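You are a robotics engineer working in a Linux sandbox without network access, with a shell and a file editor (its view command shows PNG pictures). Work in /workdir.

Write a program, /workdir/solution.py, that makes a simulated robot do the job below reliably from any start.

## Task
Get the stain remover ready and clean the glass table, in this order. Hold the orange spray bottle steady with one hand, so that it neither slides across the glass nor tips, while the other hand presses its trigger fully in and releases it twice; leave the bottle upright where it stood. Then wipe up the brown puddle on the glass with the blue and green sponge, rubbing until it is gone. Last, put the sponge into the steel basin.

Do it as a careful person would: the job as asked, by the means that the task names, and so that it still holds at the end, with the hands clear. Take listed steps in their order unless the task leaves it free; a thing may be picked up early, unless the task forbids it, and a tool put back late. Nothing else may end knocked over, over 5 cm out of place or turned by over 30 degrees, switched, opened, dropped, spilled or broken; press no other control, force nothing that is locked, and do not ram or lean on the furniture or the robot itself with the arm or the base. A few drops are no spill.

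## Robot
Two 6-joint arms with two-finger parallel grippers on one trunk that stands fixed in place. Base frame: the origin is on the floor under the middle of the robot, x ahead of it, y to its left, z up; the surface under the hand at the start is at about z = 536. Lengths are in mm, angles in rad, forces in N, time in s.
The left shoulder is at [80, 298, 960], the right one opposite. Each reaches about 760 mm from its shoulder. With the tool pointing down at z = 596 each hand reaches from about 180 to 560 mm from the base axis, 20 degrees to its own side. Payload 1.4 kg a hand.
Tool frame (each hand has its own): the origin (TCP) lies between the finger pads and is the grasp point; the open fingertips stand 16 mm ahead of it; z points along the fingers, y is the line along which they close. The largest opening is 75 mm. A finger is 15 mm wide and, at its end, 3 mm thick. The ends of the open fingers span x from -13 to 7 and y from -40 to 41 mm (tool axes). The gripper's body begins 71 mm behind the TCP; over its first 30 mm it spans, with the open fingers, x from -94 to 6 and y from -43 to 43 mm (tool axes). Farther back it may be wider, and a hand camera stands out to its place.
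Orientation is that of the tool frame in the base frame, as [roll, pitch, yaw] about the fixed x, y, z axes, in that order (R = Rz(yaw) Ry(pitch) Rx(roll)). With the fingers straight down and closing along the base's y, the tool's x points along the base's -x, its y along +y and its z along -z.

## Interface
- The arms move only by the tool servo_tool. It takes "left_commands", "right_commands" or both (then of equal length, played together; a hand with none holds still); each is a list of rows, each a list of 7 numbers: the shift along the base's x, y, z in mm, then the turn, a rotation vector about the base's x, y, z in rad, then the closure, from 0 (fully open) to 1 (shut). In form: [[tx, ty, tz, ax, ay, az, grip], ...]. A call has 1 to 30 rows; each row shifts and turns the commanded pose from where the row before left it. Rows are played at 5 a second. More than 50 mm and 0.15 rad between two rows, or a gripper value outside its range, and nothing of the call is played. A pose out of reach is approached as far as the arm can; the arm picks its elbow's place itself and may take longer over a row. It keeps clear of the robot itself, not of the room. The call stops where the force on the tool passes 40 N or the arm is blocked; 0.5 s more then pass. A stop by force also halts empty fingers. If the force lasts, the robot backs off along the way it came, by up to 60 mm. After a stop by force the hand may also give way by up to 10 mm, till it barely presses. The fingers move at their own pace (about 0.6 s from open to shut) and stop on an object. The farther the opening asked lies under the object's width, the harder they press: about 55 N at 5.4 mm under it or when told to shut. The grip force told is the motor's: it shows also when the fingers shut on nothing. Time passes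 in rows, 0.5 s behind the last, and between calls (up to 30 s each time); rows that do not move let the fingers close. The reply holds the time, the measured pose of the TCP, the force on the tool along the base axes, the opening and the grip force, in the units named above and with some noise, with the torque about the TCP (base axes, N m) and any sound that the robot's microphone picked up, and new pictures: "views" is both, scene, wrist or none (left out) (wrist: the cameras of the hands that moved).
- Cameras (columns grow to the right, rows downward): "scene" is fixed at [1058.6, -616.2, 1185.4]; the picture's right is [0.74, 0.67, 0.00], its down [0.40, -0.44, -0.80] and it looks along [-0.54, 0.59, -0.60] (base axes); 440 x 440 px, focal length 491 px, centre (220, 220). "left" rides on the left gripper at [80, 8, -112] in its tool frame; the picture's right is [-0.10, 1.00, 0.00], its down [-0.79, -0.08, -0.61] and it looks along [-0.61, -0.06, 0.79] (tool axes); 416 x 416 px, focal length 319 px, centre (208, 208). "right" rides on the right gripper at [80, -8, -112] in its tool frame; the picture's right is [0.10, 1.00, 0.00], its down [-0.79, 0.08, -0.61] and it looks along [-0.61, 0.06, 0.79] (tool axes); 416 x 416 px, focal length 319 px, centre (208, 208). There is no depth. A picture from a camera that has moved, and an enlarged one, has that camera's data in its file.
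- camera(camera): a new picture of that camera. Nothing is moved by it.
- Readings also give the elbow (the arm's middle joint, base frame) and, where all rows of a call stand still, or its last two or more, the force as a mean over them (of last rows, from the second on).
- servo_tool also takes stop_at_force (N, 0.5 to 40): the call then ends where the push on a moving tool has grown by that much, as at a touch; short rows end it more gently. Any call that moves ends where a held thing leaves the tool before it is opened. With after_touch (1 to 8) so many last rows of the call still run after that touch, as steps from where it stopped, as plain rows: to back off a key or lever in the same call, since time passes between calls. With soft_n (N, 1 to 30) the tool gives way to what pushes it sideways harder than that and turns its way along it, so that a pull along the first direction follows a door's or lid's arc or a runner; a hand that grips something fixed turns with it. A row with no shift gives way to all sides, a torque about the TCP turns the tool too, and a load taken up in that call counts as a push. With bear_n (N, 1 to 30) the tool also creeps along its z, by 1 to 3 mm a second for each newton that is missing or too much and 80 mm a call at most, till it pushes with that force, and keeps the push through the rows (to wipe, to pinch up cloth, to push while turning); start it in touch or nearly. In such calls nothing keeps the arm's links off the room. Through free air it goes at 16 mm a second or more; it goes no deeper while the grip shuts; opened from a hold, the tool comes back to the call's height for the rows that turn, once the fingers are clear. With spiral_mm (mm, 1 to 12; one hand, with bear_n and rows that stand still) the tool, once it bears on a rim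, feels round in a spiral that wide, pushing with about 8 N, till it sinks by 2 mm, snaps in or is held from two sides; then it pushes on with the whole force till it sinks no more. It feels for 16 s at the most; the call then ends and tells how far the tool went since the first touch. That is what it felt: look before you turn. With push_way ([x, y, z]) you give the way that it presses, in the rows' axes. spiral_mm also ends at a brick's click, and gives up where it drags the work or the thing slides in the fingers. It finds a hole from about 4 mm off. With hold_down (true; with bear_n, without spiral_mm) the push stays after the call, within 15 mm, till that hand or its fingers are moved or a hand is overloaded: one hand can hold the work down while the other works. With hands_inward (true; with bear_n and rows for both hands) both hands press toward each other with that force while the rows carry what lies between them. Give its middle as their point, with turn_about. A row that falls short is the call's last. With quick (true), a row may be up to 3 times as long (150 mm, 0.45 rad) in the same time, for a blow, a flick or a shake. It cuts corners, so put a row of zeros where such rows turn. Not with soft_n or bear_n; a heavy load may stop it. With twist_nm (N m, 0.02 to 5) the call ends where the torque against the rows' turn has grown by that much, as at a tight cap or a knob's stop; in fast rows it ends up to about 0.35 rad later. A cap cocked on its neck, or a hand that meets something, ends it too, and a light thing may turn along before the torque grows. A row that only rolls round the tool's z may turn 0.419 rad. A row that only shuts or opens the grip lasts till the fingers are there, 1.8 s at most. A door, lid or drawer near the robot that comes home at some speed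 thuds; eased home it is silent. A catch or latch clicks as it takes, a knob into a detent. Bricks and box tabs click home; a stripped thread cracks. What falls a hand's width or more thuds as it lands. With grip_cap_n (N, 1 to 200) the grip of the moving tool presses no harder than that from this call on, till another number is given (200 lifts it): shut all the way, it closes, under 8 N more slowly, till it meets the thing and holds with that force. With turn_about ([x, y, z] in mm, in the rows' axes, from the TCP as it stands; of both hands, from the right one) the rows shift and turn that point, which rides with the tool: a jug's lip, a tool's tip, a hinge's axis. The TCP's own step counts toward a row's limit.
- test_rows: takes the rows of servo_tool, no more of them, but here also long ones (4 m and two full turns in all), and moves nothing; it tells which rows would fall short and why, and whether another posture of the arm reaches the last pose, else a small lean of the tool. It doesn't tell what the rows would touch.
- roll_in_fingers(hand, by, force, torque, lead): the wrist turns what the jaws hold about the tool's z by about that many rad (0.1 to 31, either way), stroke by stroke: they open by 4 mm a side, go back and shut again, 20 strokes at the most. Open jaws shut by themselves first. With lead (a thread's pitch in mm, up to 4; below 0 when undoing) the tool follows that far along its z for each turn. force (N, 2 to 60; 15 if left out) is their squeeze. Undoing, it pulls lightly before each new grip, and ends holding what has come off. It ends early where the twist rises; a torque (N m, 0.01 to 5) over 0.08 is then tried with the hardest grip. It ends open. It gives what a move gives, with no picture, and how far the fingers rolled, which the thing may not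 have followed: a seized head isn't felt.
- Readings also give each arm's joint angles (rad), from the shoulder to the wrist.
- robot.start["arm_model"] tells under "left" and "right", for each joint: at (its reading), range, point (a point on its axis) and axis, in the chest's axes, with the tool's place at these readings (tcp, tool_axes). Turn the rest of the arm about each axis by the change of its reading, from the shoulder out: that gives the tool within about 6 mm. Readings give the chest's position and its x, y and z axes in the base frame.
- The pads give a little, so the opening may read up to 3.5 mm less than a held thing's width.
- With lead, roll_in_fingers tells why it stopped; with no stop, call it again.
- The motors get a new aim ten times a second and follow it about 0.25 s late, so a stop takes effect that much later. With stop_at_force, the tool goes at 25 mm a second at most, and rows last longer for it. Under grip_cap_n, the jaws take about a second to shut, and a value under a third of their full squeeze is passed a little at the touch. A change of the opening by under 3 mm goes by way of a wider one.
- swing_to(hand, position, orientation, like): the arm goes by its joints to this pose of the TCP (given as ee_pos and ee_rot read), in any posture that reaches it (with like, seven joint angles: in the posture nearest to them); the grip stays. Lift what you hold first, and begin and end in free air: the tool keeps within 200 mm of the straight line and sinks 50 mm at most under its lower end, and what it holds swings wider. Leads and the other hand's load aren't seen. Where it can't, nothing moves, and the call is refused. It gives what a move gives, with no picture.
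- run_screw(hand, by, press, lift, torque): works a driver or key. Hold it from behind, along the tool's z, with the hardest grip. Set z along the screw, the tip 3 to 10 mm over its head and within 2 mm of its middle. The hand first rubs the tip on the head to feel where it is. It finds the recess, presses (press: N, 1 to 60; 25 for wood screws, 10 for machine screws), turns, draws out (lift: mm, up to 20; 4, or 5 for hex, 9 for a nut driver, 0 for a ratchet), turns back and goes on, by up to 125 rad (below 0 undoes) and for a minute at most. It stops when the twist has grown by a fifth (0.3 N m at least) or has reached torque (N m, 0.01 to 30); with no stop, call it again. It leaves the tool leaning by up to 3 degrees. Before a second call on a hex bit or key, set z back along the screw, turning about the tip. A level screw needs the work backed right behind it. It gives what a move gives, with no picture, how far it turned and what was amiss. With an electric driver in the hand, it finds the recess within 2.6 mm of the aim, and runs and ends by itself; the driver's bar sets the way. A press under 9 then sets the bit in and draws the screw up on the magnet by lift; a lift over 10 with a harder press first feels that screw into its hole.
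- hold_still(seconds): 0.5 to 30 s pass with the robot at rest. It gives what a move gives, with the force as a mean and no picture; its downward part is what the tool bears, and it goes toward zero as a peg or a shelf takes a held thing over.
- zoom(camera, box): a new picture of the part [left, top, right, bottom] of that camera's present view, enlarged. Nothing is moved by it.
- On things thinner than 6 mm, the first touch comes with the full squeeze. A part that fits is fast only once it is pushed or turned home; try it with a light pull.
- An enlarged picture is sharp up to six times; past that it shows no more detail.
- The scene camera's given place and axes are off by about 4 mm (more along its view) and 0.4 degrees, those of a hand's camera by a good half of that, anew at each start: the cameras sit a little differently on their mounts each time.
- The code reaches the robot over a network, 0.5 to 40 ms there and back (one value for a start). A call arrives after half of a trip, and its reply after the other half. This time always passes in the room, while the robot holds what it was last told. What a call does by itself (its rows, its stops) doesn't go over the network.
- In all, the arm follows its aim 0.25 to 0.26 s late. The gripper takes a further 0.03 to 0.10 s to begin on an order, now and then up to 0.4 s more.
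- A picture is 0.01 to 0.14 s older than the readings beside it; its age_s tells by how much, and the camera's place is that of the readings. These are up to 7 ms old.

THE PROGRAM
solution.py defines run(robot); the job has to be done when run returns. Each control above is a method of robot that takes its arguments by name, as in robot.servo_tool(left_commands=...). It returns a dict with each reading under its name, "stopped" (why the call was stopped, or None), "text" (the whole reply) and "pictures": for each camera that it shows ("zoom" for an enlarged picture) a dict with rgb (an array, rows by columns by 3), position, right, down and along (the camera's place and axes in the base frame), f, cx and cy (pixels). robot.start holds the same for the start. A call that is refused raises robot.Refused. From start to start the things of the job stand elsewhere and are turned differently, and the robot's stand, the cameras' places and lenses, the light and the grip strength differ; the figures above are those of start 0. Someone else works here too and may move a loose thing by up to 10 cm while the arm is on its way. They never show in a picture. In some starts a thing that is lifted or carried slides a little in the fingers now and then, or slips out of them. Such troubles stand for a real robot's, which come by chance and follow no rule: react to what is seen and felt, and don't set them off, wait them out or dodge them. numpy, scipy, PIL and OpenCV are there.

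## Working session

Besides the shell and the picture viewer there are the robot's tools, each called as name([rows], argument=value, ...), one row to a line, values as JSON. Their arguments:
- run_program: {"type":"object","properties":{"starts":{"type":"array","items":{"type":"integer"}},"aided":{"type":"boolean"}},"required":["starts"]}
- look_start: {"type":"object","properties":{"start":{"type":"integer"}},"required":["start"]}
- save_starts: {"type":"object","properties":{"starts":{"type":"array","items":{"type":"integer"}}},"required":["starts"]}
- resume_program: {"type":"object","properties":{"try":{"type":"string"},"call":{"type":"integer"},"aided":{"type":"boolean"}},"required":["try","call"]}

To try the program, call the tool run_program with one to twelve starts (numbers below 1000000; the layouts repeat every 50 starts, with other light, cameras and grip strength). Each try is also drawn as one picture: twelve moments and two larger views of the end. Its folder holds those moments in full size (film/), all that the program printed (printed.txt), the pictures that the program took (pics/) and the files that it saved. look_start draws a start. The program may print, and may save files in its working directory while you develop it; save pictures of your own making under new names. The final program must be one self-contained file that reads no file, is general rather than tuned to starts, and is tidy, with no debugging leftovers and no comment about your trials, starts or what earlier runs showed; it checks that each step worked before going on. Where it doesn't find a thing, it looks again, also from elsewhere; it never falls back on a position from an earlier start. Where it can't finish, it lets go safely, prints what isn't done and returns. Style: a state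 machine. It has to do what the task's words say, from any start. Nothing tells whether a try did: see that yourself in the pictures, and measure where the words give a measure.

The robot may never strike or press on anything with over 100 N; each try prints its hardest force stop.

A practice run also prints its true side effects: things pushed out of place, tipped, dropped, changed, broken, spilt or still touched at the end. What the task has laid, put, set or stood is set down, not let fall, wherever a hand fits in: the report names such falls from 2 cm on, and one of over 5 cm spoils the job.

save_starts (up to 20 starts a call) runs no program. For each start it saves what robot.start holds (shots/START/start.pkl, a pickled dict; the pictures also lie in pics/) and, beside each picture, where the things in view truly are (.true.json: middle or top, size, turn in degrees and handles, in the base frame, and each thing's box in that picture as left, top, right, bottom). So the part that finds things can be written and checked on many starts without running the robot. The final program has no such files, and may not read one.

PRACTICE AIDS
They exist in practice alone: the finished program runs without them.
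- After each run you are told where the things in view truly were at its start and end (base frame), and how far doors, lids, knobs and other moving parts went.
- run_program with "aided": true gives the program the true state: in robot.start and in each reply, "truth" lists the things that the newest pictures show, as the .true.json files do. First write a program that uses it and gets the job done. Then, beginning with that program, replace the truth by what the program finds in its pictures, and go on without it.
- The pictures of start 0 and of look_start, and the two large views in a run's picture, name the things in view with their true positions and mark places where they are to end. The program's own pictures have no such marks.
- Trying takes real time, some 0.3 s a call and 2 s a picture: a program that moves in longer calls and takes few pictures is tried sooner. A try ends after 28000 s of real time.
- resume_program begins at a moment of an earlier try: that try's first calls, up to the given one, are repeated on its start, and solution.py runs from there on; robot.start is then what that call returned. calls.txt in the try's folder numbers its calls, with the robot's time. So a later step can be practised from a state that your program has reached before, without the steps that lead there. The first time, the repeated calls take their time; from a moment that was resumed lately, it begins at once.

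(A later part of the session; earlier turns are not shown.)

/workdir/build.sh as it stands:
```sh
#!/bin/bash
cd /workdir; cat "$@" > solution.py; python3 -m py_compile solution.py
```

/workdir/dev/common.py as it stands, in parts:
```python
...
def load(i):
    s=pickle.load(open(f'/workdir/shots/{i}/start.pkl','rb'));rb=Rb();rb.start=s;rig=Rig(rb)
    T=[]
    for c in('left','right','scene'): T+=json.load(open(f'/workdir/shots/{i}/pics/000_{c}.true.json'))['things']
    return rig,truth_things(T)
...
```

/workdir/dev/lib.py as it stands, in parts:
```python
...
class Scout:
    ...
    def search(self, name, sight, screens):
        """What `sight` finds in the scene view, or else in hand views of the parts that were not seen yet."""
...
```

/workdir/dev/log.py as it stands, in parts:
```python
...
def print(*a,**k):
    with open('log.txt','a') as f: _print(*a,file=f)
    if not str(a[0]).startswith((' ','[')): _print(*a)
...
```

```bash
cd /workdir; sed -n 215,380p src/30_vision.py; cat runs/080_start923/printed.txt; grep -v "fit blue\|rim " runs/080_start923/log.txt | sed -n 1,75p | cut -c1-220
```

```text
    """The ends of both fingers, in the tool frame."""
    levels = [(14.9, -3.1, 6, 0, 2.1), (13, -6.9, 7, 0, 2.3), (-8, -25.1, 7, 0.6, 5.8), (-28, -42, 7, 2, 12.1)]
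    return Shape([(True, np.array([(x, s * (opening / 2 + y), z) for z, far, near, inner, outer in pair
                                   for x in (far, near) for y in (inner, outer)], float))
                  for pair in itertools.pairwise(levels) for s in (-1, 1)], "dark", (0, 0, 0))


BOTTLE = bottle_shape()
SPONGES = [block(94, 63.5, 32), block(94, 34, 62)]
BASIN_RADIUS, BASIN_HEIGHT, BASIN_FLOOR = 123.0, 77.0, 3.0
BASIN = Shape([(False, np.vstack([ring(0, 88, 88), ring(BASIN_HEIGHT, 125, 125)]))], "dark", (0, 0, BASIN_HEIGHT),
              np.array([(*point, 9) for z, radius in ((BASIN_HEIGHT - 6, 116), (48, 106), (22, 94))
                        for point in ring(z, radius, radius, count=36)]))


@dataclass
class Thing:
    shape: Shape
    place: np.ndarray

    @property
    def middle(self):
        return apply(self.place, self.shape.middle)

    @property
    def balls(self):
        return placed(self.place, self.shape.balls)

    def offset(self, place):
        """How far the thing would stand out from where it is, if it stood at this place."""
        return cdist(apply(place, self.shape.balls[:, :3]), self.balls[:, :3]).min(1).max()


def silhouette(view, place, parts):
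    mask = np.zeros(view.seen.shape, np.uint8)
    for _, corners in parts:
        view.paint(mask, apply(place, corners), 1)
    return mask.astype(np.float32)


def tinted_parts(shape, view, place, border=0):
    """The number of the tinted part that shows at each pixel, or zero; nearer parts are painted over farther ones."""
    numbers = np.zeros(np.add(view.seen.shape, 2 * border), np.uint8)
    parts = [(apply(place, corners), number * tint) for number, (tint, corners) in enumerate(shape.parts, 1)]
    for corners, number in sorted(parts, key=lambda part: -view.depth(part[0].mean(0))):
        view.paint(numbers, corners, number)
    return numbers


def tinted_area(shape, view, place, border=0):
    return (tinted_parts(shape, view, place, border) > 0).astype(np.float32)


def parts_found(shape, view, place):
    """How many of the tinted parts show their tint, less those that show none. Small ones tell front from back."""
    numbers = tinted_parts(shape, view, place).ravel()
    signs = ((2 * view.tints[shape.tint] - 1) * view.seen).ravel()
    return (np.bincount(numbers, signs) / (np.bincount(numbers) + 20))[1:].sum()


def cover(shape, view, place):
    """How well the tinted parts and the tint close to them cover each other, from 0 to 1."""
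    mask = tinted_area(shape, view, place)
    grow = 2 * int(15 * view.focal / max(view.depth(place[:3, 3]), 50)) + 1
    near = cv2.dilate(mask, np.ones((grow, grow), np.uint8)) * view.seen
    tint = view.tints[shape.tint]
    whole = np.maximum(tint, mask) * near + 0.3 * mask * (1 - view.seen)
    return float((tint * mask * near).sum() / whole.sum().clip(1))


def outline(shape, view, place, spacing=4.0):
    """Points of the shape (own frame) on its visible outline, their normals in the picture, and their kind.

    The kind is 1 where the tint lies inside, -1 where it lies outside and 0 for an edge without it.
    """
    points, normals, tinted = [], [], []
    for tint, corners in shape.parts:
        index, pixels = view.hull(apply(place, corners))
        edges = np.roll(pixels, -1, 0) - pixels
        lengths = np.linalg.norm(edges, axis=1) + 1e-9
        marks = np.concatenate([[0], np.cumsum(lengths)])
        along = np.arange(spacing / 2, marks[-1], max(spacing, marks[-1] / 400))
        k = np.searchsorted(marks, along, "right") - 1
        share = ((along - marks[k]) / lengths[k])[:, None]
        points.append(corners[index[k]] * (1 - share) + corners[np.roll(index, -1)[k]] * share)
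        normals.append(np.column_stack([edges[k, 1], -edges[k, 0]]) / lengths[k, None])
        tinted.append(np.full(len(k), tint))
    points, normals, tinted = np.vstack(points), np.vstack(normals), np.concatenate(tinted)
    probes = view.project(apply(place, points))[:, None] + np.array([-4, 2.5, 5])[:, None] * normals[:, None]

    def beside(parts):
        return view.sample(silhouette(view, place, parts), probes[:, 1:])

    keep, kinds = beside(shape.parts).max(1) < 0.3, tinted.astype(int)
    lower, upper = shape.parts[:shape.lower], shape.parts[shape.lower:]
    if lower and apply(np.linalg.inv(place), view.origin)[2] > points[:, 2].max():
        over = ~tinted & (beside(lower).min(1) > 0.7) & (beside(upper).max(1) < 0.3)
        keep, kinds[over] = keep | over, -1
    keep &= view.sample(view.seen, probes).min(1) > 0.99
    return points[keep], normals[keep], kinds[keep]


def find_edges(view, tint, pixels, normals, kinds, reach):
    """How far along each normal the picture's edge lies, and how sure that is."""
    steps = np.arange(-reach - 2, reach + 2.1, 0.5)
    line = pixels[:, None] + steps[None, :, None] * normals[:, None]
    tone, colour = view.sample(view.tints[tint], line), view.sample(view.colour, line)
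    seen = view.sample(view.seen, line) > 0.99
    contrast = np.linalg.norm(colour[:, 2:-6] - colour[:, 6:-2], axis=2) / 60
    drop = np.clip(kinds[:, None] * (tone[:, :-8] - tone[:, 8:]), 0, 1) * np.sqrt(contrast)
    strength = np.where(kinds[:, None] != 0, drop, contrast) * (seen[:, :-8] & seen[:, 8:])
    strength *= np.exp(-0.5 * (steps[4:-4] / reach) ** 2)
    best = strength.max(1)
    return steps[4:-4][strength.argmax(1)], np.clip(2 * best, 0, 1) * (best > 0.08)


def fit_shape(shape, view, guess, spread, reaches=REACHES):
    """Moves the guess till the shape's outline lies on the picture's edges.

    `spread` tells how far the guess may be off: three shifts (mm) and three turns (rad). Round by round, edges
    are sought within the `reaches` (pixels). Gives the place, and a score up to 1 for how well outline and tint
    were found there.
    """
    pivot = apply(guess, shape.middle)
    state = np.zeros(6)

    def moved(change):
        rotation = turn(change[3:])
        return pose(rotation, pivot + change[:3] - rotation @ pivot) @ guess

    found = 0.0
    for reach in reaches:
        place = moved(state * spread)
        points, normals, kinds = outline(shape, view, place)
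        tinted = kinds != 0
        if tinted.sum() < 15:
            return guess, 0.0
        pixels = view.project(apply(place, points))
        offsets, weights = find_edges(view, shape.tint, pixels, normals, kinds, reach)
        found = float(np.mean(((np.abs(offsets) < 2) & (weights > 0))[tinted]))
        weights = weights * np.where(tinted, 1.0, 0.7 * (reach <= 10))
        targets, scale = pixels + offsets[:, None] * normals, max(1.0, reach / 4)

        def misfit(trial):
            error = ((view.project(apply(moved(trial * spread), points)) - targets) * normals).sum(1) / scale
            return np.concatenate([0.5 * weights * error / (1 + error ** 2) ** 0.4, trial])

        state = least_squares(misfit, state, max_nfev=8).x
    place = moved(state * spread)
    return place, (found + cover(shape, view, place)) / 2 if shape.girths else found


def slide_onto(shape, view, guess, reach):
    """The guess swung about the camera, by up to `reach` pixels, onto the shape's tint."""
    border = 2 * int(reach / 2)
    mask = tinted_area(shape, view, guess, border)
    pattern = mask - 0.6 * cv2.dilate(mask, np.ones((25, 25), np.uint8)) * (1 - mask)
    image = (view.tints[shape.tint] - 0.25) * view.seen
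    halved = (cv2.resize(a, None, fx=0.5, fy=0.5, interpolation=cv2.INTER_AREA) for a in (pattern, image))
    offset = border - 2 * np.array(cv2.minMaxLoc(cv2.matchTemplate(*halved, cv2.TM_CCORR))[3])
    pixel = np.clip(view.project(apply(guess, shape.middle)), 0, view.size)
    return swung(guess, view.origin, view.ray(pixel), view.ray(pixel + offset))


FAULT belief shifted by [29.2 55.9  0. ]
FAULT belief shifted by [37.1 70.9  0. ]
Setback while picking up the sponge: the left hand does not see the blue-green thing where it was
FAULT drop at [367.5 178.8 601.2]
Setback while wiping: the held thing left the tool (faked)
Setback while picking up the sponge: the thing has been moved
Setback while picking up the sponge: the thing has been moved
FAULT belief shifted by [38.1 72.9  0. ]
FAULT drop at [ 417.5 -128.1  639.1]
Setback while putting the sponge into the basin: the held thing left the tool (faked)
Not done: the bottle has not stayed in its place.
[0] t=0 survey
     [8] fit orange 224 scene [513.9  37.7] 0.85
    bottle [513.9  37.7] err[-3.1 -3. ] -0d basin [ 576. -232.] err[-2. -3.] 0d sponge [414.1 331.4] err[ 0.1 -2.6] -0d B[517.0, 49.0, 648.0] -90.0 0
[12] t=5 aim
     [16] fit orange 224 scene [513.9  37.7] 0.84
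     [17] see right orange [0.41, 0.63] c0.68 d[-1.8 12.4 15.2] r[ 5.6 -4.9  1.5] rel[ 21.  116.3 111.3] sh[0. 0. 0.] tw[0. 0. 0.]
     [21] fit orange 224 scene [513.9  37.6] 0.84
     [22] see left orange [0.78, 0.76] c0.86 d[  4.1 -11.6   2.7] r[-0.9 -2.2 -3.5] rel[ 92.1   0.2 299.8] sh[0. 0. 0.] tw[0. 0. 0.]
FAULT belief shifted by [29.2 55.9  0. ]
[26] t=26 take_hold
     home left [  6.7   0.  214.3] z [-0.34, -0.0, -0.94]  room0.11 gap76
     [29] see left orange [0.44, 0.61] c0.74 d[-16.8 -32.   26.8] r[-11.3   3.9   0.9] rel[ 44.9  -7.1 248.8] sh[-4.1  9.4 -1.3] tw[0.9 2.2 3.5]
     [33] see left orange [0.57, 0.73, 0.47] c0.77 d[ 1.8  4.1 -1.6] r[-0.3 -3.4 -0.7] rel[ 17.7  -4.8 253. ] sh[-4.1  9.4 -1.3] tw[0.9 2.2 3.5]
     [38] see left orange [0.64] c0.78 d[-1.9  1.  -3.2] r[-0.2  0.1 -0.2] rel[  6.1  -2.1 216.6] sh[-4.1  9.4 -1.3] tw[0.9 2.2 3.5]
     [40] see left orange [0.66] c0.79 d[-0.7 -0.8 -2. ] r[-0.3 -0.   0.3] rel[  7.   -0.3 215.7] sh[-4.1  9.4 -1.3] tw[0.9 2.2 3.5]
     miss [-0.2  0.3 -1.4] [ 0.4 -0.1 -0.2]
    bottle [543.1  93.6] err[26.3 51.6] -2d basin [ 576. -232.] err[-2. -3.] 0d sponge [414.1 331.4] err[ 0.1 -2.6] -0d B[519.0, 50.0, 649.0] -105.0 1 holder left 23.8 45.9
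[43] t=42 reach_trigger
     [44] see right orange [0.12, 0.84] c0.72 d[-48.5 -49.   -6. ] r[ 2.3  1.6 -6.5] rel[ 35.6  86.3 111.3] sh[ -1.3 -13.5  -7.5] tw[-5.6  4.9 -1.5]
     [48] see right orange [0.95, 0.95] c0.89 d[ 0.7 -5.2  2.9] r[0.7 0.9 6.3] rel[ 27.3  64.9 156.2] sh[41.  26.3 -6.1] tw[-8.1  3.   4.8]
     home right [ 17.3   9.5 155.4] z [0.0, -0.99, -0.14] (-1,  8,  0, 10) m 4.5 room0.25 gap16
     [52] see right orange [0.95, 0.95] c0.90 d[ 0.5 -0.6  6.2] r[-0.3 -0.2  0.8] rel[ 18.3  65.2 158.5] sh[ 44.8  37.7 -10.5] tw[-8.7  2.6 -1.5]
     [55] see right orange [0.96] c0.91 d[-0.3 -0.1  0.7] r[-0.1  0.   0.3] rel[ 18.4  48.6 161.3] sh[ 44.8  37.7 -10.5] tw[-8.7  2.6 -1.5]
     [59] see right orange [0.95] c0.91 d[-0.1 -0.2  1.1] r[-0.2 -0.2  0.3] rel[ 17.2  32.6 156.8] sh[ 44.8  37.7 -10.5] tw[-8.7  2.6 -1.5]
     [63] see right orange [0.96] c0.92 d[ 1.3 -0.5  0.1] r[-0.2 -0.2  0.2] rel[ 16.4  10.9 154.9] sh[ 44.8  37.7 -10.5] tw[-8.7  2.6 -1.5]
     [66] see right orange [0.95] c0.92 d[-0.3 -0.2  0.4] r[-0.1 -0.1  0. ] rel[ 18.2   9.3 154.9] sh[ 44.8  37.7 -10.5] tw[-8.7  2.6 -1.5]
     miss [0.6 0.8 0.2] [-0.   0.1  0.2]
    B[519.0, 50.0, 649.0] -105.0 1
[66] t=58 pump
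     trigger 54.0 28.4 64.8 54.0 20.0 [518.0, 50.0, 649.0]
     trigger 74.8 0.0 64.8 54.0 -0.0 [518.0, 50.0, 649.0]
     [72] see right orange [0.96] c0.92 d[-1.   0.3  0.3] r[ 0.2 -0.1 -0.3] rel[ 18.9   9.8 155.1] sh[ 44.8  37.7 -10.5] tw[-8.7  2.6 -1.5]
     [75] see right orange [0.95] c0.92 d[0.  0.2 0.5] r[ 0.1 -0.1 -0.1] rel[ 17.1   9.4 154.3] sh[ 44.8  37.7 -10.5] tw[-8.7  2.6 -1.5]
    B[518.0, 50.0, 649.0] -106.0 1
[75] t=66 pump
     trigger 54.4 26.6 64.8 54.0 20.0 [518.0, 50.0, 649.0]
     trigger 74.7 0.1 64.8 54.0 -0.0 [517.0, 49.0, 649.0]
    B[517.0, 49.0, 649.0] -106.0 1
[80] t=72 release
   ! refused 81 swing_to was refused: it found no way there; nothing moved
     [96] fit orange 224 scene [512.9  37.4] 0.86
    bottle [512.9  37.4] err[-3.8 -2.6] -1d basin [ 576. -232.] err[-2. -3.] 0d sponge [414.1 331.4] err[ 0.1 -2.6] -0d B[519.0, 48.0, 648.0] -106.0 0
[96] t=95 find_puddle
    stains 6736 [372.8 117.1 536. ]
[98] t=95 pick
     [103] see left blue-green [0.36, 0.97] c0.95 d[10.2 47.3  7.8] r[10.4 -0.6  0.2] rel[-92.4   3.7 135.5] sh[ 12.6  23.5 -18.4] tw[13.   1.1  3.8]
FAULT belief shifted by [37.1 70.9  0. ]
     home left [-5.5  0.  22.4] z [0.34, 0.0, -0.94]  room0.82 gap533
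     [108] see left blue-green [0.29, 0.45] c0.66 d[-14.9 -16.3 -13.6] r[-11.6   4.2   6.4] rel[-20.1  -3.7  84.9] sh[ 3.2 -3.6 -8.4] tw[2.6 2.  3.4]
Setback while picking up the sponge: the left hand does not see the blue-green thing where it was
     [110] fit orange 224 scene [512.8  37.4] 0.86
[117] t=117 survey
     [119] fit orange 224 scene [512.9  37.4] 0.86
    bottle [512.9  37.4] err[-3.8 -2.6] -1d basin [ 576. -232.] err[-2. -3.] 0d sponge [414.1 331.4] err[ 0.1 -2.6] -0d B[519.0, 48.0, 648.0] -106.0 0
[123] t=117 pick
     [128] see left blue-green [0.98, 0.98] c0.95 d[-0.1  1.  -2.1] r[ 1.3  0.5 -0.1] rel[-64.5   6.1 129.1] sh[ 3.2 -3.6 -8.4] tw[2.6 2.  3.4]
     home left [-5.5  0.  22.4] z [0.34, 0.0, -0.94]  room0.85 gap488
     [131] see left blue-green [0.98, 0.98] c0.97 d[-1.2  1.2 -1.8] r[1.  0.6 0.6] rel[-24.5  -0.5  76.3] sh[ 2.6 -2.2 -5.2] tw[1.3 1.6 3.5]
     [134] see left blue-green [0.98] c0.97 d[ 0.5 -0.6 -0.4] r[ 0.2 -0.1  0. ] rel[-17.8   2.5  55.5] sh[ 2.6 -2.2 -5.2] tw[1.3 1.6 3.5]
     [136] see left blue-green [0.98] c0.97 d[-0.1 -0.6 -1.6] r[ 0.4  0.  -0.1] rel[-4.2 -1.5 24. ] sh[ 2.6 -2.2 -5.2] tw[1.3 1.6 3.5]
     miss [-1.8 -1.5 -1. ] [-0.4  0.   0.2]
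    left 38.5 7.5 shift[ 2.6 -2.2 -1.3] twist[-0.2  1.1  3.5]
[139] t=140 wipe
     [141] fit orange 224 scene [512.8  37.4] 0.86
     wipe plan 1684 covered 1.0 rows 88
FAULT drop at [367.5 178.8 601.2]
    B[519.0, 48.0, 648.0] -106.0 0 left 38.2 0.1 shift[ 2.6 -2.2 -1.3] twist[-0.2  1.1  3.5]
Setback while wiping: the held thing left the tool (faked)
     [148] fit orange 224 scene [512.9  37.4] 0.86
[163] t=167 survey
     [165] fit orange 224 scene [512.9  37.4] 0.86
    bottle [512.9  37.4] err[-3.9 -2.6] -1d basin [ 576. -232.] err[-2. -3.] 0d sponge [368.5 187.1] err[-0.5 -1.9] -0d B[519.0, 48.0, 648.0] -106.0 0
[169] t=167 pick
     [174] see left blue-green [0.97, 0.97] c0.95 d[  1.  -10.    1.7] r[-1.7 -0.1 -0.1] rel[-65.1   8.5 125.9] sh[ 2.6 -2.2 -1.3] tw[-0.2  1.1  3.5]
     home left [-5.5  0.  22.4] z [0.34, 0.0, -0.94]  room0.85 gap361
```

```bash
cd /workdir; cat > /tmp/st.py <<'E'
import glob,re,numpy as np
rows=[]
for f in sorted(glob.glob('runs/07[0-9]*/log.txt'))+sorted(glob.glob('runs/06[5-9]*/log.txt')):
    L=open(f).read().split('\n')
    if any('FAULT' in l for l in L): continue
    st=''
    for i,l in enumerate(L):
        m=re.match(r'\[\d+\] t=\d+ (\w+)',l)
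        if m: st=m[1]
        if l.strip().startswith('home'):
            for l2 in L[i+1:i+12]:
                if ' see ' in l2 and 'd[' in l2:
                    d=np.array(re.search(r' d\[(.*?)\]',l2)[1].split(),float);r=np.array(re.search(r' r\[(.*?)\]',l2)[1].split(),float)
                    rows.append((st,np.hypot(*d[:2]),np.hypot(*r[:2]),abs(r[2]),f[5:17]));break
for st in('take_hold','reach_trigger','pick'):
    R=[r for r in rows if r[0]==st];A=np.array([r[1:4] for r in R])
    print(st,len(R),'pct 50/90/98/100\n',np.percentile(A,[50,90,98,100],axis=0).round(1))
    print([ (r[4],round(r[1]),round(r[2],1)) for r in sorted(R,key=lambda r:-r[1])[:5]])
E
python3 /tmp/st.py; cd dev; python3 - <<'E'
from common import *
import glob,os
for i in sorted(map(int,os.listdir('../shots'))):
    if i>=30: continue
    rig,T=load(i);print(i,{k:(t.place[:2,3].round().tolist(),round(min(np.linalg.norm((t.place[:3,3]-h.arm.root)[:2]) for h in rig.hands))) for k,t in T.items()})
E
sed -n 1,101p ../src/10_geometry.py
```

```text
take_hold 118 pct 50/90/98/100
 [[ 3.5  0.9  0.5]
 [ 7.1  2.2  1.3]
 [ 9.4  2.8  2.1]
 [26.7  9.5  5.3]]
[('066_start267', 27, np.float64(9.5)), ('066_start267', 25, np.float64(4.1)), ('075_start575', 10, np.float64(1.9)), ('079_start816', 9, np.float64(1.2)), ('070_start525', 9, np.float64(1.6))]
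reach_trigger 110 pct 50/90/98/100
 [[1.2 0.2 0.3]
 [3.6 1.1 1. ]
 [5.6 3.6 1.4]
 [7.3 4.  3.4]]
[('066_start107', 7, np.float64(3.1)), ('066_start267', 6, np.float64(2.2)), ('068_start407', 6, np.float64(2.2)), ('065_start217', 5, np.float64(1.5)), ('079_start815', 4, np.float64(1.2))]
pick 164 pct 50/90/98/100
 [[1.5 0.4 0.1]
 [3.1 1.1 0.4]
 [4.2 1.4 0.6]
 [5.5 1.6 0.8]]
[('069_start467', 5, np.float64(0.7)), ('079_start815', 5, np.float64(0.9)), ('078_start824', 5, np.float64(0.3)), ('075_start524', 4, np.float64(1.3)), ('070_start524', 4, np.float64(0.8))]
0 {'bottle': ([567.0, 165.0], 525), 'sponge': ([509.0, 298.0], 449), 'basin': ([723.0, -215.0], 668)}
1 {'bottle': ([428.0, -12.0], 467), 'sponge': ([524.0, 149.0], 488), 'basin': ([487.0, -317.0], 427)}
2 {'bottle': ([594.0, 60.0], 585), 'sponge': ([578.0, 272.0], 519), 'basin': ([570.0, -215.0], 517)}
3 {'bottle': ([471.0, -28.0], 493), 'sponge': ([553.0, 191.0], 505), 'basin': ([530.0, -336.0], 471)}
4 {'bottle': ([542.0, -49.0], 543), 'sponge': ([492.0, 289.0], 432), 'basin': ([508.0, -353.0], 451)}
5 {'bottle': ([513.0, -39.0], 523), 'sponge': ([537.0, 186.0], 490), 'basin': ([678.0, -243.0], 621)}
6 {'bottle': ([565.0, 5.0], 584), 'sponge': ([568.0, 272.0], 509), 'basin': ([740.0, -244.0], 682)}
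7 {'bottle': ([513.0, -54.0], 516), 'sponge': ([531.0, 223.0], 477), 'basin': ([658.0, -276.0], 598)}
8 {'bottle': ([579.0, 6.0], 597), 'sponge': ([344.0, 296.0], 284), 'basin': ([503.0, -291.0], 443)}
9 {'bottle': ([602.0, 46.0], 599), 'sponge': ([482.0, 255.0], 424), 'basin': ([467.0, -302.0], 407)}
10 {'bottle': ([453.0, 27.0], 478), 'sponge': ([560.0, 197.0], 511), 'basin': ([619.0, -243.0], 562)}
11 {'bottle': ([496.0, 32.0], 512), 'sponge': ([404.0, 296.0], 344), 'basin': ([525.0, -327.0], 466)}
12 {'bottle': ([535.0, 32.0], 545), 'sponge': ([544.0, 285.0], 484), 'basin': ([622.0, -297.0], 562)}
13 {'bottle': ([532.0, -88.0], 518), 'sponge': ([530.0, 329.0], 471), 'basin': ([675.0, -295.0], 615)}
14 {'bottle': ([628.0, -32.0], 628), 'sponge': ([619.0, 267.0], 560), 'basin': ([535.0, -338.0], 476)}
15 {'bottle': ([369.0, -27.0], 412), 'sponge': ([369.0, 293.0], 309), 'basin': ([517.0, -347.0], 459)}
16 {'bottle': ([592.0, 36.0], 594), 'sponge': ([348.0, 298.0], 288), 'basin': ([628.0, -245.0], 571)}
17 {'bottle': ([536.0, -2.0], 562), 'sponge': ([508.0, 403.0], 460), 'basin': ([632.0, -209.0], 579)}
18 {'bottle': ([446.0, -31.0], 470), 'sponge': ([508.0, 146.0], 474), 'basin': ([494.0, -320.0], 434)}
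19 {'bottle': ([479.0, -123.0], 455), 'sponge': ([423.0, 320.0], 364), 'basin': ([713.0, -282.0], 653)}
20 {'bottle': ([593.0, 172.0], 548), 'sponge': ([546.0, 410.0], 498), 'basin': ([518.0, -265.0], 459)}
21 {'bottle': ([403.0, -117.0], 388), 'sponge': ([626.0, 228.0], 571), 'basin': ([676.0, -208.0], 623)}
22 {'bottle': ([567.0, 103.0], 544), 'sponge': ([455.0, 252.0], 398), 'basin': ([535.0, -279.0], 476)}
23 {'bottle': ([517.0, 41.0], 526), 'sponge': ([414.0, 334.0], 356), 'basin': ([578.0, -229.0], 523)}
24 {'bottle': ([450.0, -126.0], 427), 'sponge': ([540.0, 151.0], 502), 'basin': ([659.0, -270.0], 600)}
25 {'bottle': ([636.0, 35.0], 633), 'sponge': ([572.0, 240.0], 515), 'basin': ([526.0, -212.0], 474)}
26 {'bottle': ([470.0, 156.0], 434), 'sponge': ([443.0, 357.0], 387), 'basin': ([629.0, -226.0], 574)}
27 {'bottle': ([400.0, -97.0], 396), 'sponge': ([481.0, 198.0], 433), 'basin': ([587.0, -387.0], 534)}
28 {'bottle': ([559.0, 188.0], 511), 'sponge': ([573.0, 323.0], 514), 'basin': ([551.0, -225.0], 497)}
29 {'bottle': ([587.0, -36.0], 590), 'sponge': ([506.0, 186.0], 460), 'basin': ([465.0, -240.0], 410)}
import collections
import contextlib
import enum
import functools
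import itertools
import operator
import re
from dataclasses import dataclass, replace

import cv2
import numpy as np
from scipy.optimize import least_squares
from scipy.spatial import ConvexHull
from scipy.spatial.distance import cdist
from scipy.spatial.transform import Rotation

TABLE_Z = 536.0
X, Y, UP = np.eye(3)
last = operator.itemgetter(-1)


# --------------------------------------------------------------------------- geometry

def pose(rotation=None, position=(0, 0, 0)):
    """A 4 x 4 rigid transform."""
    result = np.eye(4)
    if rotation is not None:
        result[:3, :3] = rotation
    result[:3, 3] = position
    return result


def turn(vector):
    return Rotation.from_rotvec(np.asarray(vector, float)).as_matrix()


def turn_between(first, second):
    """The rotation vector that takes the first pose's axes to the second's."""
    return Rotation.from_matrix(second[:3, :3] @ first[:3, :3].T).as_rotvec()


def tool_axes(z, x):
    return np.column_stack([x, np.cross(z, x), z])


def apply(transform, points):
    return np.asarray(points, float) @ transform[:3, :3].T + transform[:3, 3]


def swung(transform, pivot, first, second, share=1.0):
    """The pose turned about the pivot by this share of the turn that takes the first direction to the second."""
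    axis = np.cross(first, second)
    size = np.linalg.norm(axis) + 1e-12
    rotation = turn(share * np.arctan2(size, np.dot(first, second)) * axis / size)
    return pose(rotation, pivot - rotation @ pivot) @ transform


def shifted(transform, offset):
    return pose(transform[:3, :3], transform[:3, 3] + offset)


def backed(tool, distance):
    """The tool pose drawn back along its fingers."""
    return shifted(tool, -distance * tool[:3, 2])


def raised(transform, height):
    return shifted(transform, height * UP)


def standing(x, y, yaw):
    return pose(turn(yaw * UP), (x, y, TABLE_Z))


def pointing_down(position, yaw=0.0):
    return pose(turn(yaw * UP) @ tool_axes(-UP, -X), position)


def levelled(place, pivot):
    """Where a thing stands on the table, if it shows at this place to a camera that leans about the pivot."""
    upright = swung(place, pivot, place[:3, 2], UP)
    return standing(*upright[:2, 3], heading(upright))


def heading(transform):
    return np.arctan2(transform[1, 0], transform[0, 0])


def between(first, second, share):
    return pose(turn(share * turn_between(first, second)) @ first[:3, :3],
                first[:3, 3] + share * (second[:3, 3] - first[:3, 3]))


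def distance(first, second):
    return float(np.linalg.norm(first[:3, 3] - second[:3, 3]))


def angle(first, second):
    return float(np.linalg.norm(turn_between(first, second)))
```

```bash
cd /workdir; tail -42 runs/080_start909/log.txt | cut -c1-220; cat faults.sh; cat dev/faults.py 2>/dev/null; cat /tmp/ed.py; grep -n -B14 -A3 "did not go fully" runs/080_start928/log.txt | cut -c1-200
```

```text
[267] t=290 inspect
     lookout for 2938 points
   ! text 269 test_rows left hand would fall short: row 19, 20, 21 (row 19: the arm would meet the robot's body; short by 7.0 mm and 0.017 rad; no clear posture reaches the last pose from here; it does with the tool turn
   ! text 270 test_rows left hand would fall short: row 17, 18, 19, 20, 21, 22, 23, 24, 25, 26 (row 17: the arm would meet the robot's body; short by 7.0 mm and 0.035 rad; no clear posture reaches the last pose from here
   ! text 271 test_rows left hand would fall short: row 15, 16 (row 15: the arm would meet the robot's body; short by 15.0 mm and 0.035 rad; no clear posture reaches the last pose from here; it does with the tool turned 
   ! text 272 test_rows left hand would fall short: row 14, 15, 16, 17, 18 (row 14: the arm would meet the robot's body; short by 15.0 mm and 0.052 rad; no clear posture reaches the last pose from here; it does with the 
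   ! text 273 test_rows left hand would fall short: row 15, 16, 17, 18, 19, 20, 21, 22, 23, 24 (row 15: the arm would meet the robot's body; short by 6.0 mm and 0.017 rad; no clear posture reaches the last pose from here
   ! text 274 test_rows left hand would fall short: row 15, 16, 17, 18, 19, 20 (row 15: the arm would meet the robot's body; short by 7.0 mm and 0.017 rad; no clear posture reaches the last pose from here; it does with t
     [277] see left orange [0.78, 0.78] c0.66 d[  2.9 -11.1   4.6] r[-0.8 -0.   0.3] rel[ 135.1 -256.   295.8] sh[6.8 3.7 1. ] tw[ 2.1  3.2 -0.5]
    stains 0 
[280] t=298 pick
     [284] fit blue-green 32 scene [356.4 -20.3] 0.96
     [285] see right blue-green [0.95, 0.95] c0.91 d[-8.1  4.2  3.9] r[-0.4  0.9 -1.8] rel[-40.8 -10.9 131.2] sh[-11.    8.1  -3.3] tw[ 2.7 -4.8 -3.3]
     home right [-4.8  0.  22. ] z [0.17, 0.0, -0.98]  room0.67 gap277
     [288] see right blue-green [0.95, 0.95] c0.90 d[-1.   1.1 -3.2] r[ 0.   0.1 -0.2] rel[-12.6  -0.9  79.3] sh[-4.1  1.9 -8. ] tw[ 3.3 -5.7 -1.5]
     [291] see right blue-green [0.96] c0.91 d[-0.9 -0.6 -0.4] r[-0.1 -0.1  0.1] rel[-10.8  -0.6  57. ] sh[-4.1  1.9 -8. ] tw[ 3.3 -5.7 -1.5]
     [293] see right blue-green [0.96] c0.91 d[-0.8 -0.1 -0.8] r[ 0.  -0.1 -0.1] rel[-4.6  0.7 22.4] sh[-4.1  1.9 -8. ] tw[ 3.3 -5.7 -1.5]
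     miss [-0.2  0.7 -0.4] [0.2 0.3 0.2]
    right 38.1 9.0 shift[-4.1  1.9 -3.6] twist[ 3.4 -5.6 -1.5]
FAULT belief shifted by [-84.  -31.4   0. ]
[296] t=324 stow
FAULT drop at [ 411.7 -232.   698.7]
    bottle [603.9  45.7] err[ 1.1 -2. ] -1d basin [ 386.  -335.4] err[-81.  -33.4] -14d
Setback while putting the sponge into the basin: the held thing left the tool (faked)
     [302] fit orange 224 scene [604.   45.9] 0.90
     [302] rim [ 468. -304.] 0.86
     [303] rim [ 470. -304.] 0.90
[317] t=348 survey
     [319] fit orange 224 scene [604.1  45.9] 0.90
     [320] rim [ 470. -304.] 0.85
     [321] rim [ 470. -304.] 0.89
     [323] fit blue-green 32 scene [ 432.3 -274. ] 0.86
     [323] fit blue-green 62 scene [ 459.8 -267.3] 0.46
    bottle [604.1  45.9] err[ 1.2 -1.8] -0d basin [ 470. -304.] err[ 3. -2.] 0d sponge [ 432.3 -274. ] err[-5.7 -5. ] 0d B[598.0, 41.0, 648.0] 54.0 0
[323] t=348 pick
    right 74.7 0.1 shift[-4.1  1.9 -3.6] twist[ 3.4 -5.6 -1.5]
[324] t=348 verify
     [326] fit orange 224 scene [604.   45.8] 0.90
     [326] rim [ 470. -304.] 0.85
     [327] rim [ 470. -304.] 0.89
    bottle [604.   45.8] err[ 1.2 -1.9] -0d basin [ 470. -304.] err[ 3. -2.] 0d sponge [ 432.3 -274. ] err[-5.7 -5. ] 0d B[598.0, 41.0, 648.0] 54.0 0
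The job is done.
#!/bin/bash
cd /workdir; sed "s/FAULTS_HERE/$1/" dev/fault.py > /tmp/fault.py; ./build.sh src/[0-9]* dev/log.py /tmp/fault.py
def sub(f,a,b,n=1):
    s=open('/workdir/src/'+f).read(); assert s.count(a)>=1,(f,a); assert n==0 or s.count(a)==n,(f,a,s.count(a)); open('/workdir/src/'+f,'w').write(s.replace(a,b))
def between(f,a,b,new):
    s=open('/workdir/src/'+f).read(); i=s.index(a); j=s.index(b,i); open('/workdir/src/'+f,'w').write(s[:i]+new+s[j:])
66-     [108] see right orange [0.89] c0.78 d[0.2 0.  0. ] r[-0.1  0.  -0. ] rel[ 16.3   7.9 160.2] sh[-14.5  -7.7   5.2] tw[-0.9 -2.5 -0.2]
67-     miss [0.7 0.4 0.1] [-0.1  0.   0.1]
68-    B[554.0, 194.0, 648.0] -54.0 0
69-[108] t=94 pump
70-     trigger 60.1 27.5 67.6 56.9 20.0 [554.0, 194.0, 648.0]
71-     trigger 74.7 0.1 67.6 56.9 -0.0 [554.0, 194.0, 648.0]
72-     [115] see right orange [0.9] c0.84 d[-0.7  0.1  1. ] r[ 0.2  0.2 -0.1] rel[ 16.    9.3 156.3] sh[-14.5  -7.7   5.2] tw[-0.9 -2.5 -0.2]
73-     [119] see right orange [0.91] c0.83 d[-1.   1.2 -0.3] r[-0.1 -0.1  0.3] rel[ 14.5   8.  159.9] sh[-14.5  -7.7   5.2] tw[-0.9 -2.5 -0.2]
74-     [124] see right orange [0.88] c0.78 d[ 0.8 -0.7 -0.2] r[-0.  -0.1  0. ] rel[ 14.8   7.5 161.2] sh[-14.5  -7.7   5.2] tw[-0.9 -2.5 -0.2]
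75-    B[554.0, 194.0, 648.0] -55.0 0
76-[124] t=107 pump
77-     trigger 61.9 23.9 67.6 56.9 20.0 [554.0, 194.0, 648.0]
78-     trigger 74.9 0.1 67.6 56.9 -0.0 [553.0, 193.0, 648.0]
79-    B[553.0, 193.0, 648.0] -54.0 0
80:Setback while working the trigger: the trigger did not go fully in
81-     [132] fit orange 224 scene [548.9 180.2] 0.78
82-     [133] fit orange 224 scene [ 634.  -409.5] 0.44
83-     [134] fit orange 224 scene [ 263.8 -258.4] 0.31
```

```bash
cd /workdir; grep -H "^     trigger" runs/0[4-8]*/log.txt | awk '$4>5 {d=$3-$6; printf "%s d=%.1f travel=%.1f of %.1f sq=%s trig=%s\n", substr($1,6,13), d, $5-$3, $5-$6, $4, $7}' > /tmp/tr.txt; wc -l /tmp/tr.txt; echo "truth < 19.5:"; grep -v "trig=None" /tmp/tr.txt | awk -F'trig=' '$2<19.5'; echo "d>1.5:"; awk '{split($2,a,"="); if (a[2]>1.5) print}' /tmp/tr.txt; grep -l "did not go fully" runs/*/printed.txt; sed -n 90,181p src/60_grasps.py; grep -n "^12[5-9] " runs/080_start928/moves.txt | cut -c1-330
```

```text
356 /tmp/tr.txt
truth < 19.5:
d>1.5:
062_start221/ d=1.7 travel=9.0 of 10.7 sq=36.2 trig=None
068_start171/ d=3.9 travel=6.8 of 10.7 sq=25.2 trig=None
068_start171/ d=4.0 travel=6.7 of 10.7 sq=24.2 trig=None
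068_start421/ d=2.5 travel=8.2 of 10.7 sq=23.8 trig=None
068_start421/ d=2.5 travel=8.2 of 10.7 sq=24.6 trig=None
069_start418/ d=2.0 travel=6.4 of 8.4 sq=25.6 trig=None
069_start418/ d=1.8 travel=6.6 of 8.4 sq=23.8 trig=None
075_start521/ d=4.3 travel=6.4 of 10.7 sq=24.5 trig=None
075_start521/ d=3.4 travel=7.3 of 10.7 sq=24.0 trig=None
077_start721/ d=2.6 travel=8.1 of 10.7 sq=24.1 trig=None
077_start721/ d=2.8 travel=7.9 of 10.7 sq=23.2 trig=None
077_start724/ d=4.0 travel=3.9 of 7.9 sq=24.2 trig=None
077_start724/ d=4.8 travel=3.1 of 7.9 sq=24.0 trig=None
078_start802/ d=2.0 travel=8.6 of 10.6 sq=25.5 trig=None
078_start802/ d=1.8 travel=8.8 of 10.6 sq=24.5 trig=None
080_start902/ d=1.7 travel=9.0 of 10.7 sq=26.0 trig=20.0
080_start928/ d=3.2 travel=7.5 of 10.7 sq=27.5 trig=20.0
080_start928/ d=5.0 travel=5.7 of 10.7 sq=23.9 trig=20.0
runs/019_start1/printed.txt
runs/019_start11/printed.txt
runs/019_start2/printed.txt
runs/026_start22/printed.txt
runs/054_start60/printed.txt
runs/062_start221/printed.txt
runs/066_start267/printed.txt
runs/080_start928/printed.txt

    ridge = TRIGGER_FACE[:, 1] == 0
    on_neck, rears = touch(neck, -across)
    on_trigger, fronts = touch(TRIGGER_PIVOT + TRIGGER_FACE, across, ridge)
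    on_pressed, presseds = touch(TRIGGER_PIVOT + TRIGGER_FACE @ turn(TRIGGER_TURN * Y).T, across, ridge)
    covers = np.minimum(np.min([on_neck - 1, on_trigger, 0.8 * on_pressed], 0), AMPLE_MARGIN)
    best, pinch = LEAST_MARGIN, None
    for margin, spot, rear, front, pressed in zip(covers, spots, rears, fronts, presseds):
        for reach, opening in ((pressed, pressed + rear), (front, front + rear), (front, OPEN)):
            if margin > best:
                margin = min(margin, room(spot + (reach - rear) / 2 * across, opening))
        if margin > best:
            merit = -45 / margin - abs(roll) / 12 - (swing / 15) ** 2 - abs(slope) / 30
            best, pinch = margin, Pinch(pose(axes, spot + (front - rear) / 2 * across), merit,
                                        across, front + rear, pressed + rear)
    return pinch


def trigger_pinches(hand, bottle):
    """Pinches from either side that the hand may reach, with one finger before the trigger and one behind the neck."""
    swings, rolls = range(-21, 36, 7), range(-20, 21, 10)
    camera_above = itertools.product([1], range(-16, 57, 8), swings, rolls)
    camera_below = itertools.product([-1], range(-16, 21, 4), swings, rolls)
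    for lie, mirror in itertools.product([*camera_above, *camera_below], (np.eye(3), np.diag([1, -1, 1]))):
        axes = mirror @ pinch_axes(*lie)[0] @ mirror
        pinch = hand.room(bottle @ pose(axes, (14, 0, 157))) > -0.05 and seat_pinch(*lie)
        if pinch:
            yield replace(pinch, tool=pose(axes, mirror @ pinch.tool[:3, 3]), across=mirror @ pinch.across)


@dataclass
class Option:
    """A grasp that a hand can take: its score, and the balls over the arm as it truly lies and as it reads."""

    grasp: Grasp
    score: float
    balls: np.ndarray
    read: np.ndarray


def reachable(hand, grasps, place, standoff, opening, obstacles, least_room=0.04, least_gap=12, ample_room=0.0):
    """The options among these grasps on a thing at this place, best first. With less than ample room, the arm sways."""
    options = []
    for grasp in grasps:
        tool = place @ grasp.tool
        room = hand.room(tool)
        if room > least_room and (outer_room := hand.room(backed(tool, standoff))) > -0.15:
            q = hand.arm.solve(tool)[0]
            balls = hand.arm.balls(q, opening)
            swept = np.vstack([balls[4:], balls[4:] - [*standoff * tool[:3, 2], 0]])
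            gap = min(clearances(swept, obstacles).min(), gaps(balls[:4], obstacles).min())
            if gap > least_gap:
                crossing = max(0.0, q[0] - 0.8)
                repeats = sum(distance(tool, old) < 30 and angle(tool, old) < 0.25 for old in hand.tried)
                ease = 14 * min(room, 0.3) + 6 * min(outer_room, 0.05) - 30 / min(gap, 35)
                ease -= 80 * max(ample_room - room, 0)
                options.append(Option(grasp, grasp.merit + ease - 8 * crossing - 4 * repeats, balls,
                                      placed(hand.as_read(tool) @ np.linalg.inv(tool), balls)))
    return sorted(options, key=lambda option: -option.score)


def viewpoints(hand, thing, tool):
    """Tool poses before this one from which the hand's camera sees the whole thing, and best at a slant."""
    centre = raised(thing.place, thing.shape.size[2] / 2)[:3, 3]
    asides = itertools.product((-1, 0, 1), (-1, 0, 1), (0, 1))
    for back, share, aside in itertools.product((170, 130, 100, 75, 50), (1, 0.7, 0.35, 0), asides):
        spot = hand.facing(shifted(backed(tool, back), 45 * np.array(aside)), centre, share)
        sight = centre - hand.eye_at(spot)[:3, 3]
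        steep = np.hypot(*sight[:2]) < 0.35 * abs(sight[2])
        yield Grasp(spot, 4 * share - abs(back - 130) / 25 - 2.5 * np.linalg.norm(aside) - 4 * steep)


def pinches_beside(presser, bottle, obstacles):
    return reachable(presser, trigger_pinches(presser, bottle), bottle, PINCH_STANDOFF, OPEN, obstacles,
                     least_room=0.015, least_gap=5, ample_room=0.06)


def teamed(hold, pinches):
    """The pinches that keep clear of the holding arm, each with the pair's score.

    The robot keeps its arms apart by their readings, so they need room as they read, too.
    """
    spaced = ((pinch, gaps(hold.balls, pinch.balls).min(), gaps(hold.read, pinch.read).min()) for pinch in pinches)
    return [(pinch.grasp, hold.score + pinch.score - 45 / min(gap, 22) - max(0, 4 - read_gap) / 3)
            for pinch, gap, read_gap in spaced if gap > 4]


def plan_pumping(holder, presser, bottle, obstacles):
    """The ways in which these hands can share the work: (hold, pinch, score)."""
    holds = reachable(holder, head_holds(), bottle, HOLD_STANDOFF, HEAD_WIDTH, obstacles, 0.015)
    pinches = pinches_beside(presser, bottle, obstacles) if holds else []
    return [(hold, pinch, score) for hold in holds for pinch, score in teamed(hold, pinches)]
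55:125 right 3 sum [0. 0. 0.] [0. 0. 0.] from [545.8 199.5 693.2] pos [547.2, 199.8, 694.5] rot [1.646, 1.183, 2.267] q [0.82, 1.717, 0.0, 0.883, -1.002, 1.765, 0.393] F [0.6, 1.1, -1.1] 74.7 0.0 
56:126 right 8 sum [  2.1  -9.1 -11. ] [-0.6  0.6 -0. ] from [545.8 199.5 693.2] pos [549.6, 195.8, 692.7] rot [1.658, 1.207, 2.285] q [0.812, 1.717, 0.0, 0.888, -1.004, 1.751, 0.368] F [-3.4, -2.1, 4.4] 61.9 23.9 
57:128 right 7 sum [0. 0. 0.] [0. 0. 0.] from [547.9 190.4 682.2] pos [549.7, 195.6, 692.9] rot [1.656, 1.234, 2.285] q [0.813, 1.717, 0.0, 0.888, -1.007, 1.751, 0.34] F [-3.5, -1.9, 4.4] 60.4 50.2 
58:129 right 10 sum [-0.8 12.  19.6] [ 1.1 -0.8 -0. ] from [547.9 190.4 682.2] pos [545.0, 199.1, 692.6] rot [1.651, 1.187, 2.281] q [0.82, 1.714, 0.0, 0.899, -1.012, 1.756, 0.389] F [3.5, 3.3, -4.3] 74.9 0.1 
```

```bash
cd /workdir; for r in 054_start60 062_start221 066_start267 026_start22; do echo == $r; cat runs/$r/log.txt runs/$r/printed.txt 2>/dev/null | grep -B8 "did not go fully" | grep "trigger\|miss" | cut -c1-160; done; echo; python3 - <<'E'
import glob,re
for f in sorted(glob.glob('/workdir/runs/0[67][0-9]*/moves.txt'))+sorted(glob.glob('/workdir/runs/08*/moves.txt')):
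    log=open(f.replace('moves','log')).read()
    m=re.findall(r'trigger ([\d.]+) ([\d.]+) ([\d.]+) ([\d.]+)',log)
    L=open(f).read().split('\n');prev=None
    for l in L:
        k=re.search(r'\] ([\d.]+) ([\d.]+) *$',l)
        if k and ' 7 sum' in l and float(k[1])>40 and float(k[2])>35: print(f[14:27],'before',prev,'after',k[1],k[2],'rel/pressed',sorted({x[2:] for x in m}))
        if k: prev=k.groups()
E
```

```text
== 054_start60
     trigger 74.7 0.0 62.1 51.4 -0.0 [459.0, 31.0, 648.0]
     trigger 30.4 0.5 62.1 51.4 -0.0 [464.0, 27.0, 649.0]
     trigger 74.8 0.0 62.1 51.4 -0.0 [473.0, 25.0, 649.0]
Setback while working the trigger: the trigger did not go fully in
Setback while working the trigger: the trigger did not go fully in
== 062_start221
     miss [-0.7 -0.7 -1.3] [-1.  -0.3  0.1]
     trigger 57.1 36.2 66.1 55.4 None None
     trigger 75.2 0.0 66.1 55.4 None None
Setback while working the trigger: the trigger did not go fully in
Setback while working the trigger: the trigger did not go fully in
== 066_start267
     miss [ 0.4 -1.2  0.4] [-0.   0.1 -0. ]
Setback while working the trigger: the trigger did not go fully in
     miss [-1.5  2.1 -0.9] [0.3 0.1 0.3]
Setback while working the trigger: the trigger did not go fully in
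Setback while working the trigger: the trigger did not go fully in
Setback while working the trigger: the trigger did not go fully in
== 026_start22
     trigger 67.1 0.1 60.5 48.6 -0.0 [566.0, 99.0, 648.0]
     trigger 37.5 41.8 60.5 48.6 20.0 [566.0, 97.0, 648.0]
     trigger 66.4 0.0 60.5 48.6 -0.0 [571.0, 99.0, 649.0]
Setback while working the trigger: the trigger did not go fully in
Setback while working the trigger: the trigger did not go fully in

062_start210/ before ('65.1', '0.1') after 44.9 40.3 rel/pressed [('58.6', '46.5')]
062_start210/ before ('64.7', '0.1') after 44.9 44.0 rel/pressed [('58.6', '46.5')]
062_start217/ before ('65.1', '0.0') after 40.6 44.4 rel/pressed [('58.8', '46.7')]
062_start221/ before ('68.8', '0.1') after 53.3 41.1 rel/pressed [('62.4', '52.6'), ('66.1', '55.4')]
062_start221/ before ('68.9', '0.1') after 53.1 41.2 rel/pressed [('62.4', '52.6'), ('66.1', '55.4')]
062_start224/ before ('68.0', '0.1') after 42.4 37.6 rel/pressed [('62.4', '49.8')]
062_start224/ before ('67.8', '0.0') after 49.2 38.8 rel/pressed [('62.4', '49.8')]
062_start276/ before ('68.2', '0.1') after 50.6 40.8 rel/pressed [('62.1', '51.4')]
062_start276/ before ('67.9', '0.1') after 51.8 42.2 rel/pressed [('62.1', '51.4')]
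063_start160/ before ('64.8', '0.0') after 45.2 47.5 rel/pressed []
063_start167/ before ('68.0', '0.1') after 49.4 44.1 rel/pressed []
063_start167/ before ('68.1', '0.0') after 49.3 43.6 rel/pressed []
063_start210/ before ('64.9', '0.2') after 49.0 49.2 rel/pressed []
063_start210/ before ('64.8', '0.1') after 44.9 43.3 rel/pressed []
063_start217/ before ('68.1', '0.0') after 47.9 43.3 rel/pressed []
063_start217/ before ('67.9', '0.1') after 50.6 42.3 rel/pressed []
063_start224/ before ('64.9', '0.0') after 46.1 39.6 rel/pressed []
063_start224/ before ('64.7', '0.1') after 47.5 39.8 rel/pressed []
064_start110/ before ('65.0', '0.1') after 45.1 46.8 rel/pressed []
064_start111/ before ('67.8', '0.0') after 49.8 37.7 rel/pressed []
064_start111/ before ('68.1', '0.0') after 49.5 39.0 rel/pressed []
064_start115/ before ('67.9', '0.0') after 47.7 42.5 rel/pressed []
064_start115/ before ('67.8', '0.1') after 49.2 38.9 rel/pressed []
064_start122/ before ('65.0', '0.1') after 46.1 39.6 rel/pressed []
064_start122/ before ('65.2', '0.1') after 48.8 41.6 rel/pressed []
064_start217/ before ('68.0', '0.0') after 50.8 44.5 rel/pressed []
064_start217/ before ('67.9', '0.0') after 51.0 44.6 rel/pressed []
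064_start224/ before ('64.9', '0.0') after 46.5 40.1 rel/pressed []
064_start224/ before ('64.5', '0.1') after 47.3 39.8 rel/pressed []
064_start60/m before ('65.0', '0.0') after 45.3 43.9 rel/pressed []
067_start102/ before ('57.8', '25.6') after 55.5 59.2 rel/pressed []
067_start102/ before ('58.7', '25.6') after 56.4 56.2 rel/pressed []
067_start221/ before ('59.1', '23.9') after 56.2 50.3 rel/pressed []
067_start221/ before ('58.8', '24.3') after 55.9 50.0 rel/pressed []
067_start417/ before ('52.3', '28.2') after 51.8 54.6 rel/pressed []
068_start171/ before ('59.3', '25.2') after 56.3 48.3 rel/pressed [('66.1', '55.4')]
068_start171/ before ('59.4', '24.2') after 56.7 51.2 rel/pressed [('66.1', '55.4')]
068_start400/ before ('54.9', '27.1') after 54.4 53.7 rel/pressed [('64.4', '53.7')]
068_start400/ before ('54.4', '26.8') after 54.4 53.5 rel/pressed [('64.4', '53.7')]
068_start402/ before ('58.8', '26.2') after 51.2 59.3 rel/pressed [('68.0', '57.4')]
068_start421/ before ('57.9', '23.8') after 54.9 48.0 rel/pressed [('66.1', '55.4')]
068_start421/ before ('57.9', '24.6') after 54.8 47.1 rel/pressed [('66.1', '55.4')]
069_start418/ before ('51.2', '25.6') after 49.2 53.8 rel/pressed [('57.6', '49.2')]
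069_start418/ before ('51.0', '23.8') after 48.4 54.2 rel/pressed [('57.6', '49.2')]
070_start521/ before ('54.5', '25.9') after 54.3 50.2 rel/pressed [('64.4', '53.7')]
070_start524/ before ('49.0', '26.4') after 48.8 56.4 rel/pressed [('59.1', '47.8')]
070_start550/ before ('55.1', '27.5') after 55.0 54.1 rel/pressed [('64.4', '53.7')]
070_start550/ before ('54.3', '26.7') after 54.0 53.4 rel/pressed [('64.4', '53.7')]
075_start521/ before ('59.7', '24.5') after 56.2 49.1 rel/pressed [('66.1', '55.4')]
075_start521/ before ('58.8', '24.0') after 57.3 45.2 rel/pressed [('66.1', '55.4')]
075_start550/ before ('54.9', '26.4') after 54.9 54.2 rel/pressed [('64.4', '53.7')]
075_start575/ before ('49.5', '26.8') after 49.5 55.7 rel/pressed [('61.3', '48.9')]
075_start625/ before ('49.6', '26.6') after 49.7 55.6 rel/pressed [('61.3', '48.9')]
077_start525/ before ('49.6', '26.5') after 49.7 55.7 rel/pressed [('61.3', '48.9')]
077_start720/ before ('50.0', '23.8') after 45.1 56.5 rel/pressed [('62.0', '49.4')]
077_start721/ before ('58.0', '24.1') after 55.9 49.6 rel/pressed [('66.1', '55.4')]
077_start721/ before ('58.2', '23.2') after 55.9 49.9 rel/pressed [('66.1', '55.4')]
077_start724/ before ('55.1', '24.2') after 48.5 56.5 rel/pressed [('59.0', '51.1')]
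077_start724/ before ('55.9', '24.0') after 49.1 54.1 rel/pressed [('59.0', '51.1')]
077_start729/ before ('46.9', '23.2') after 46.8 48.8 rel/pressed [('56.6', '46.1')]
078_start802/ before ('57.7', '25.5') after 55.0 58.1 rel/pressed [('66.3', '55.7')]
078_start802/ before ('57.5', '24.5') after 54.9 57.0 rel/pressed [('66.3', '55.7')]
078_start805/ before ('54.8', '25.3') after 54.5 50.3 rel/pressed [('64.5', '53.9')]
078_start813/ before ('48.4', '26.5') after 48.2 49.5 rel/pressed [('58.9', '47.7')]
079_start805/ before ('54.7', '24.8') after 54.5 50.1 rel/pressed [('64.5', '53.9')]
079_start806/ before ('52.0', '27.9') after 51.5 55.9 rel/pressed [('62.1', '51.4')]
079_start806/ before ('52.2', '27.0') after 51.7 55.2 rel/pressed [('62.1', '51.4')]
079_start814/ before ('55.1', '27.9') after 54.7 55.9 rel/pressed [('64.8', '54.1')]
079_start814/ before ('55.5', '27.8') after 54.7 55.5 rel/pressed [('64.8', '54.1')]
080_start902/ before ('56.8', '26.7') after 54.4 57.4 rel/pressed [('66.6', '55.9')]
080_start902/ before ('57.6', '26.0') after 55.0 58.9 rel/pressed [('66.6', '55.9')]
080_start928/ before ('60.1', '27.5') after 57.5 59.5 rel/pressed [('61.9', '51.5'), ('67.6', '56.9')]
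080_start928/ before ('61.9', '23.9') after 60.4 50.2 rel/pressed [('61.9', '51.5'), ('67.6', '56.9')]
```

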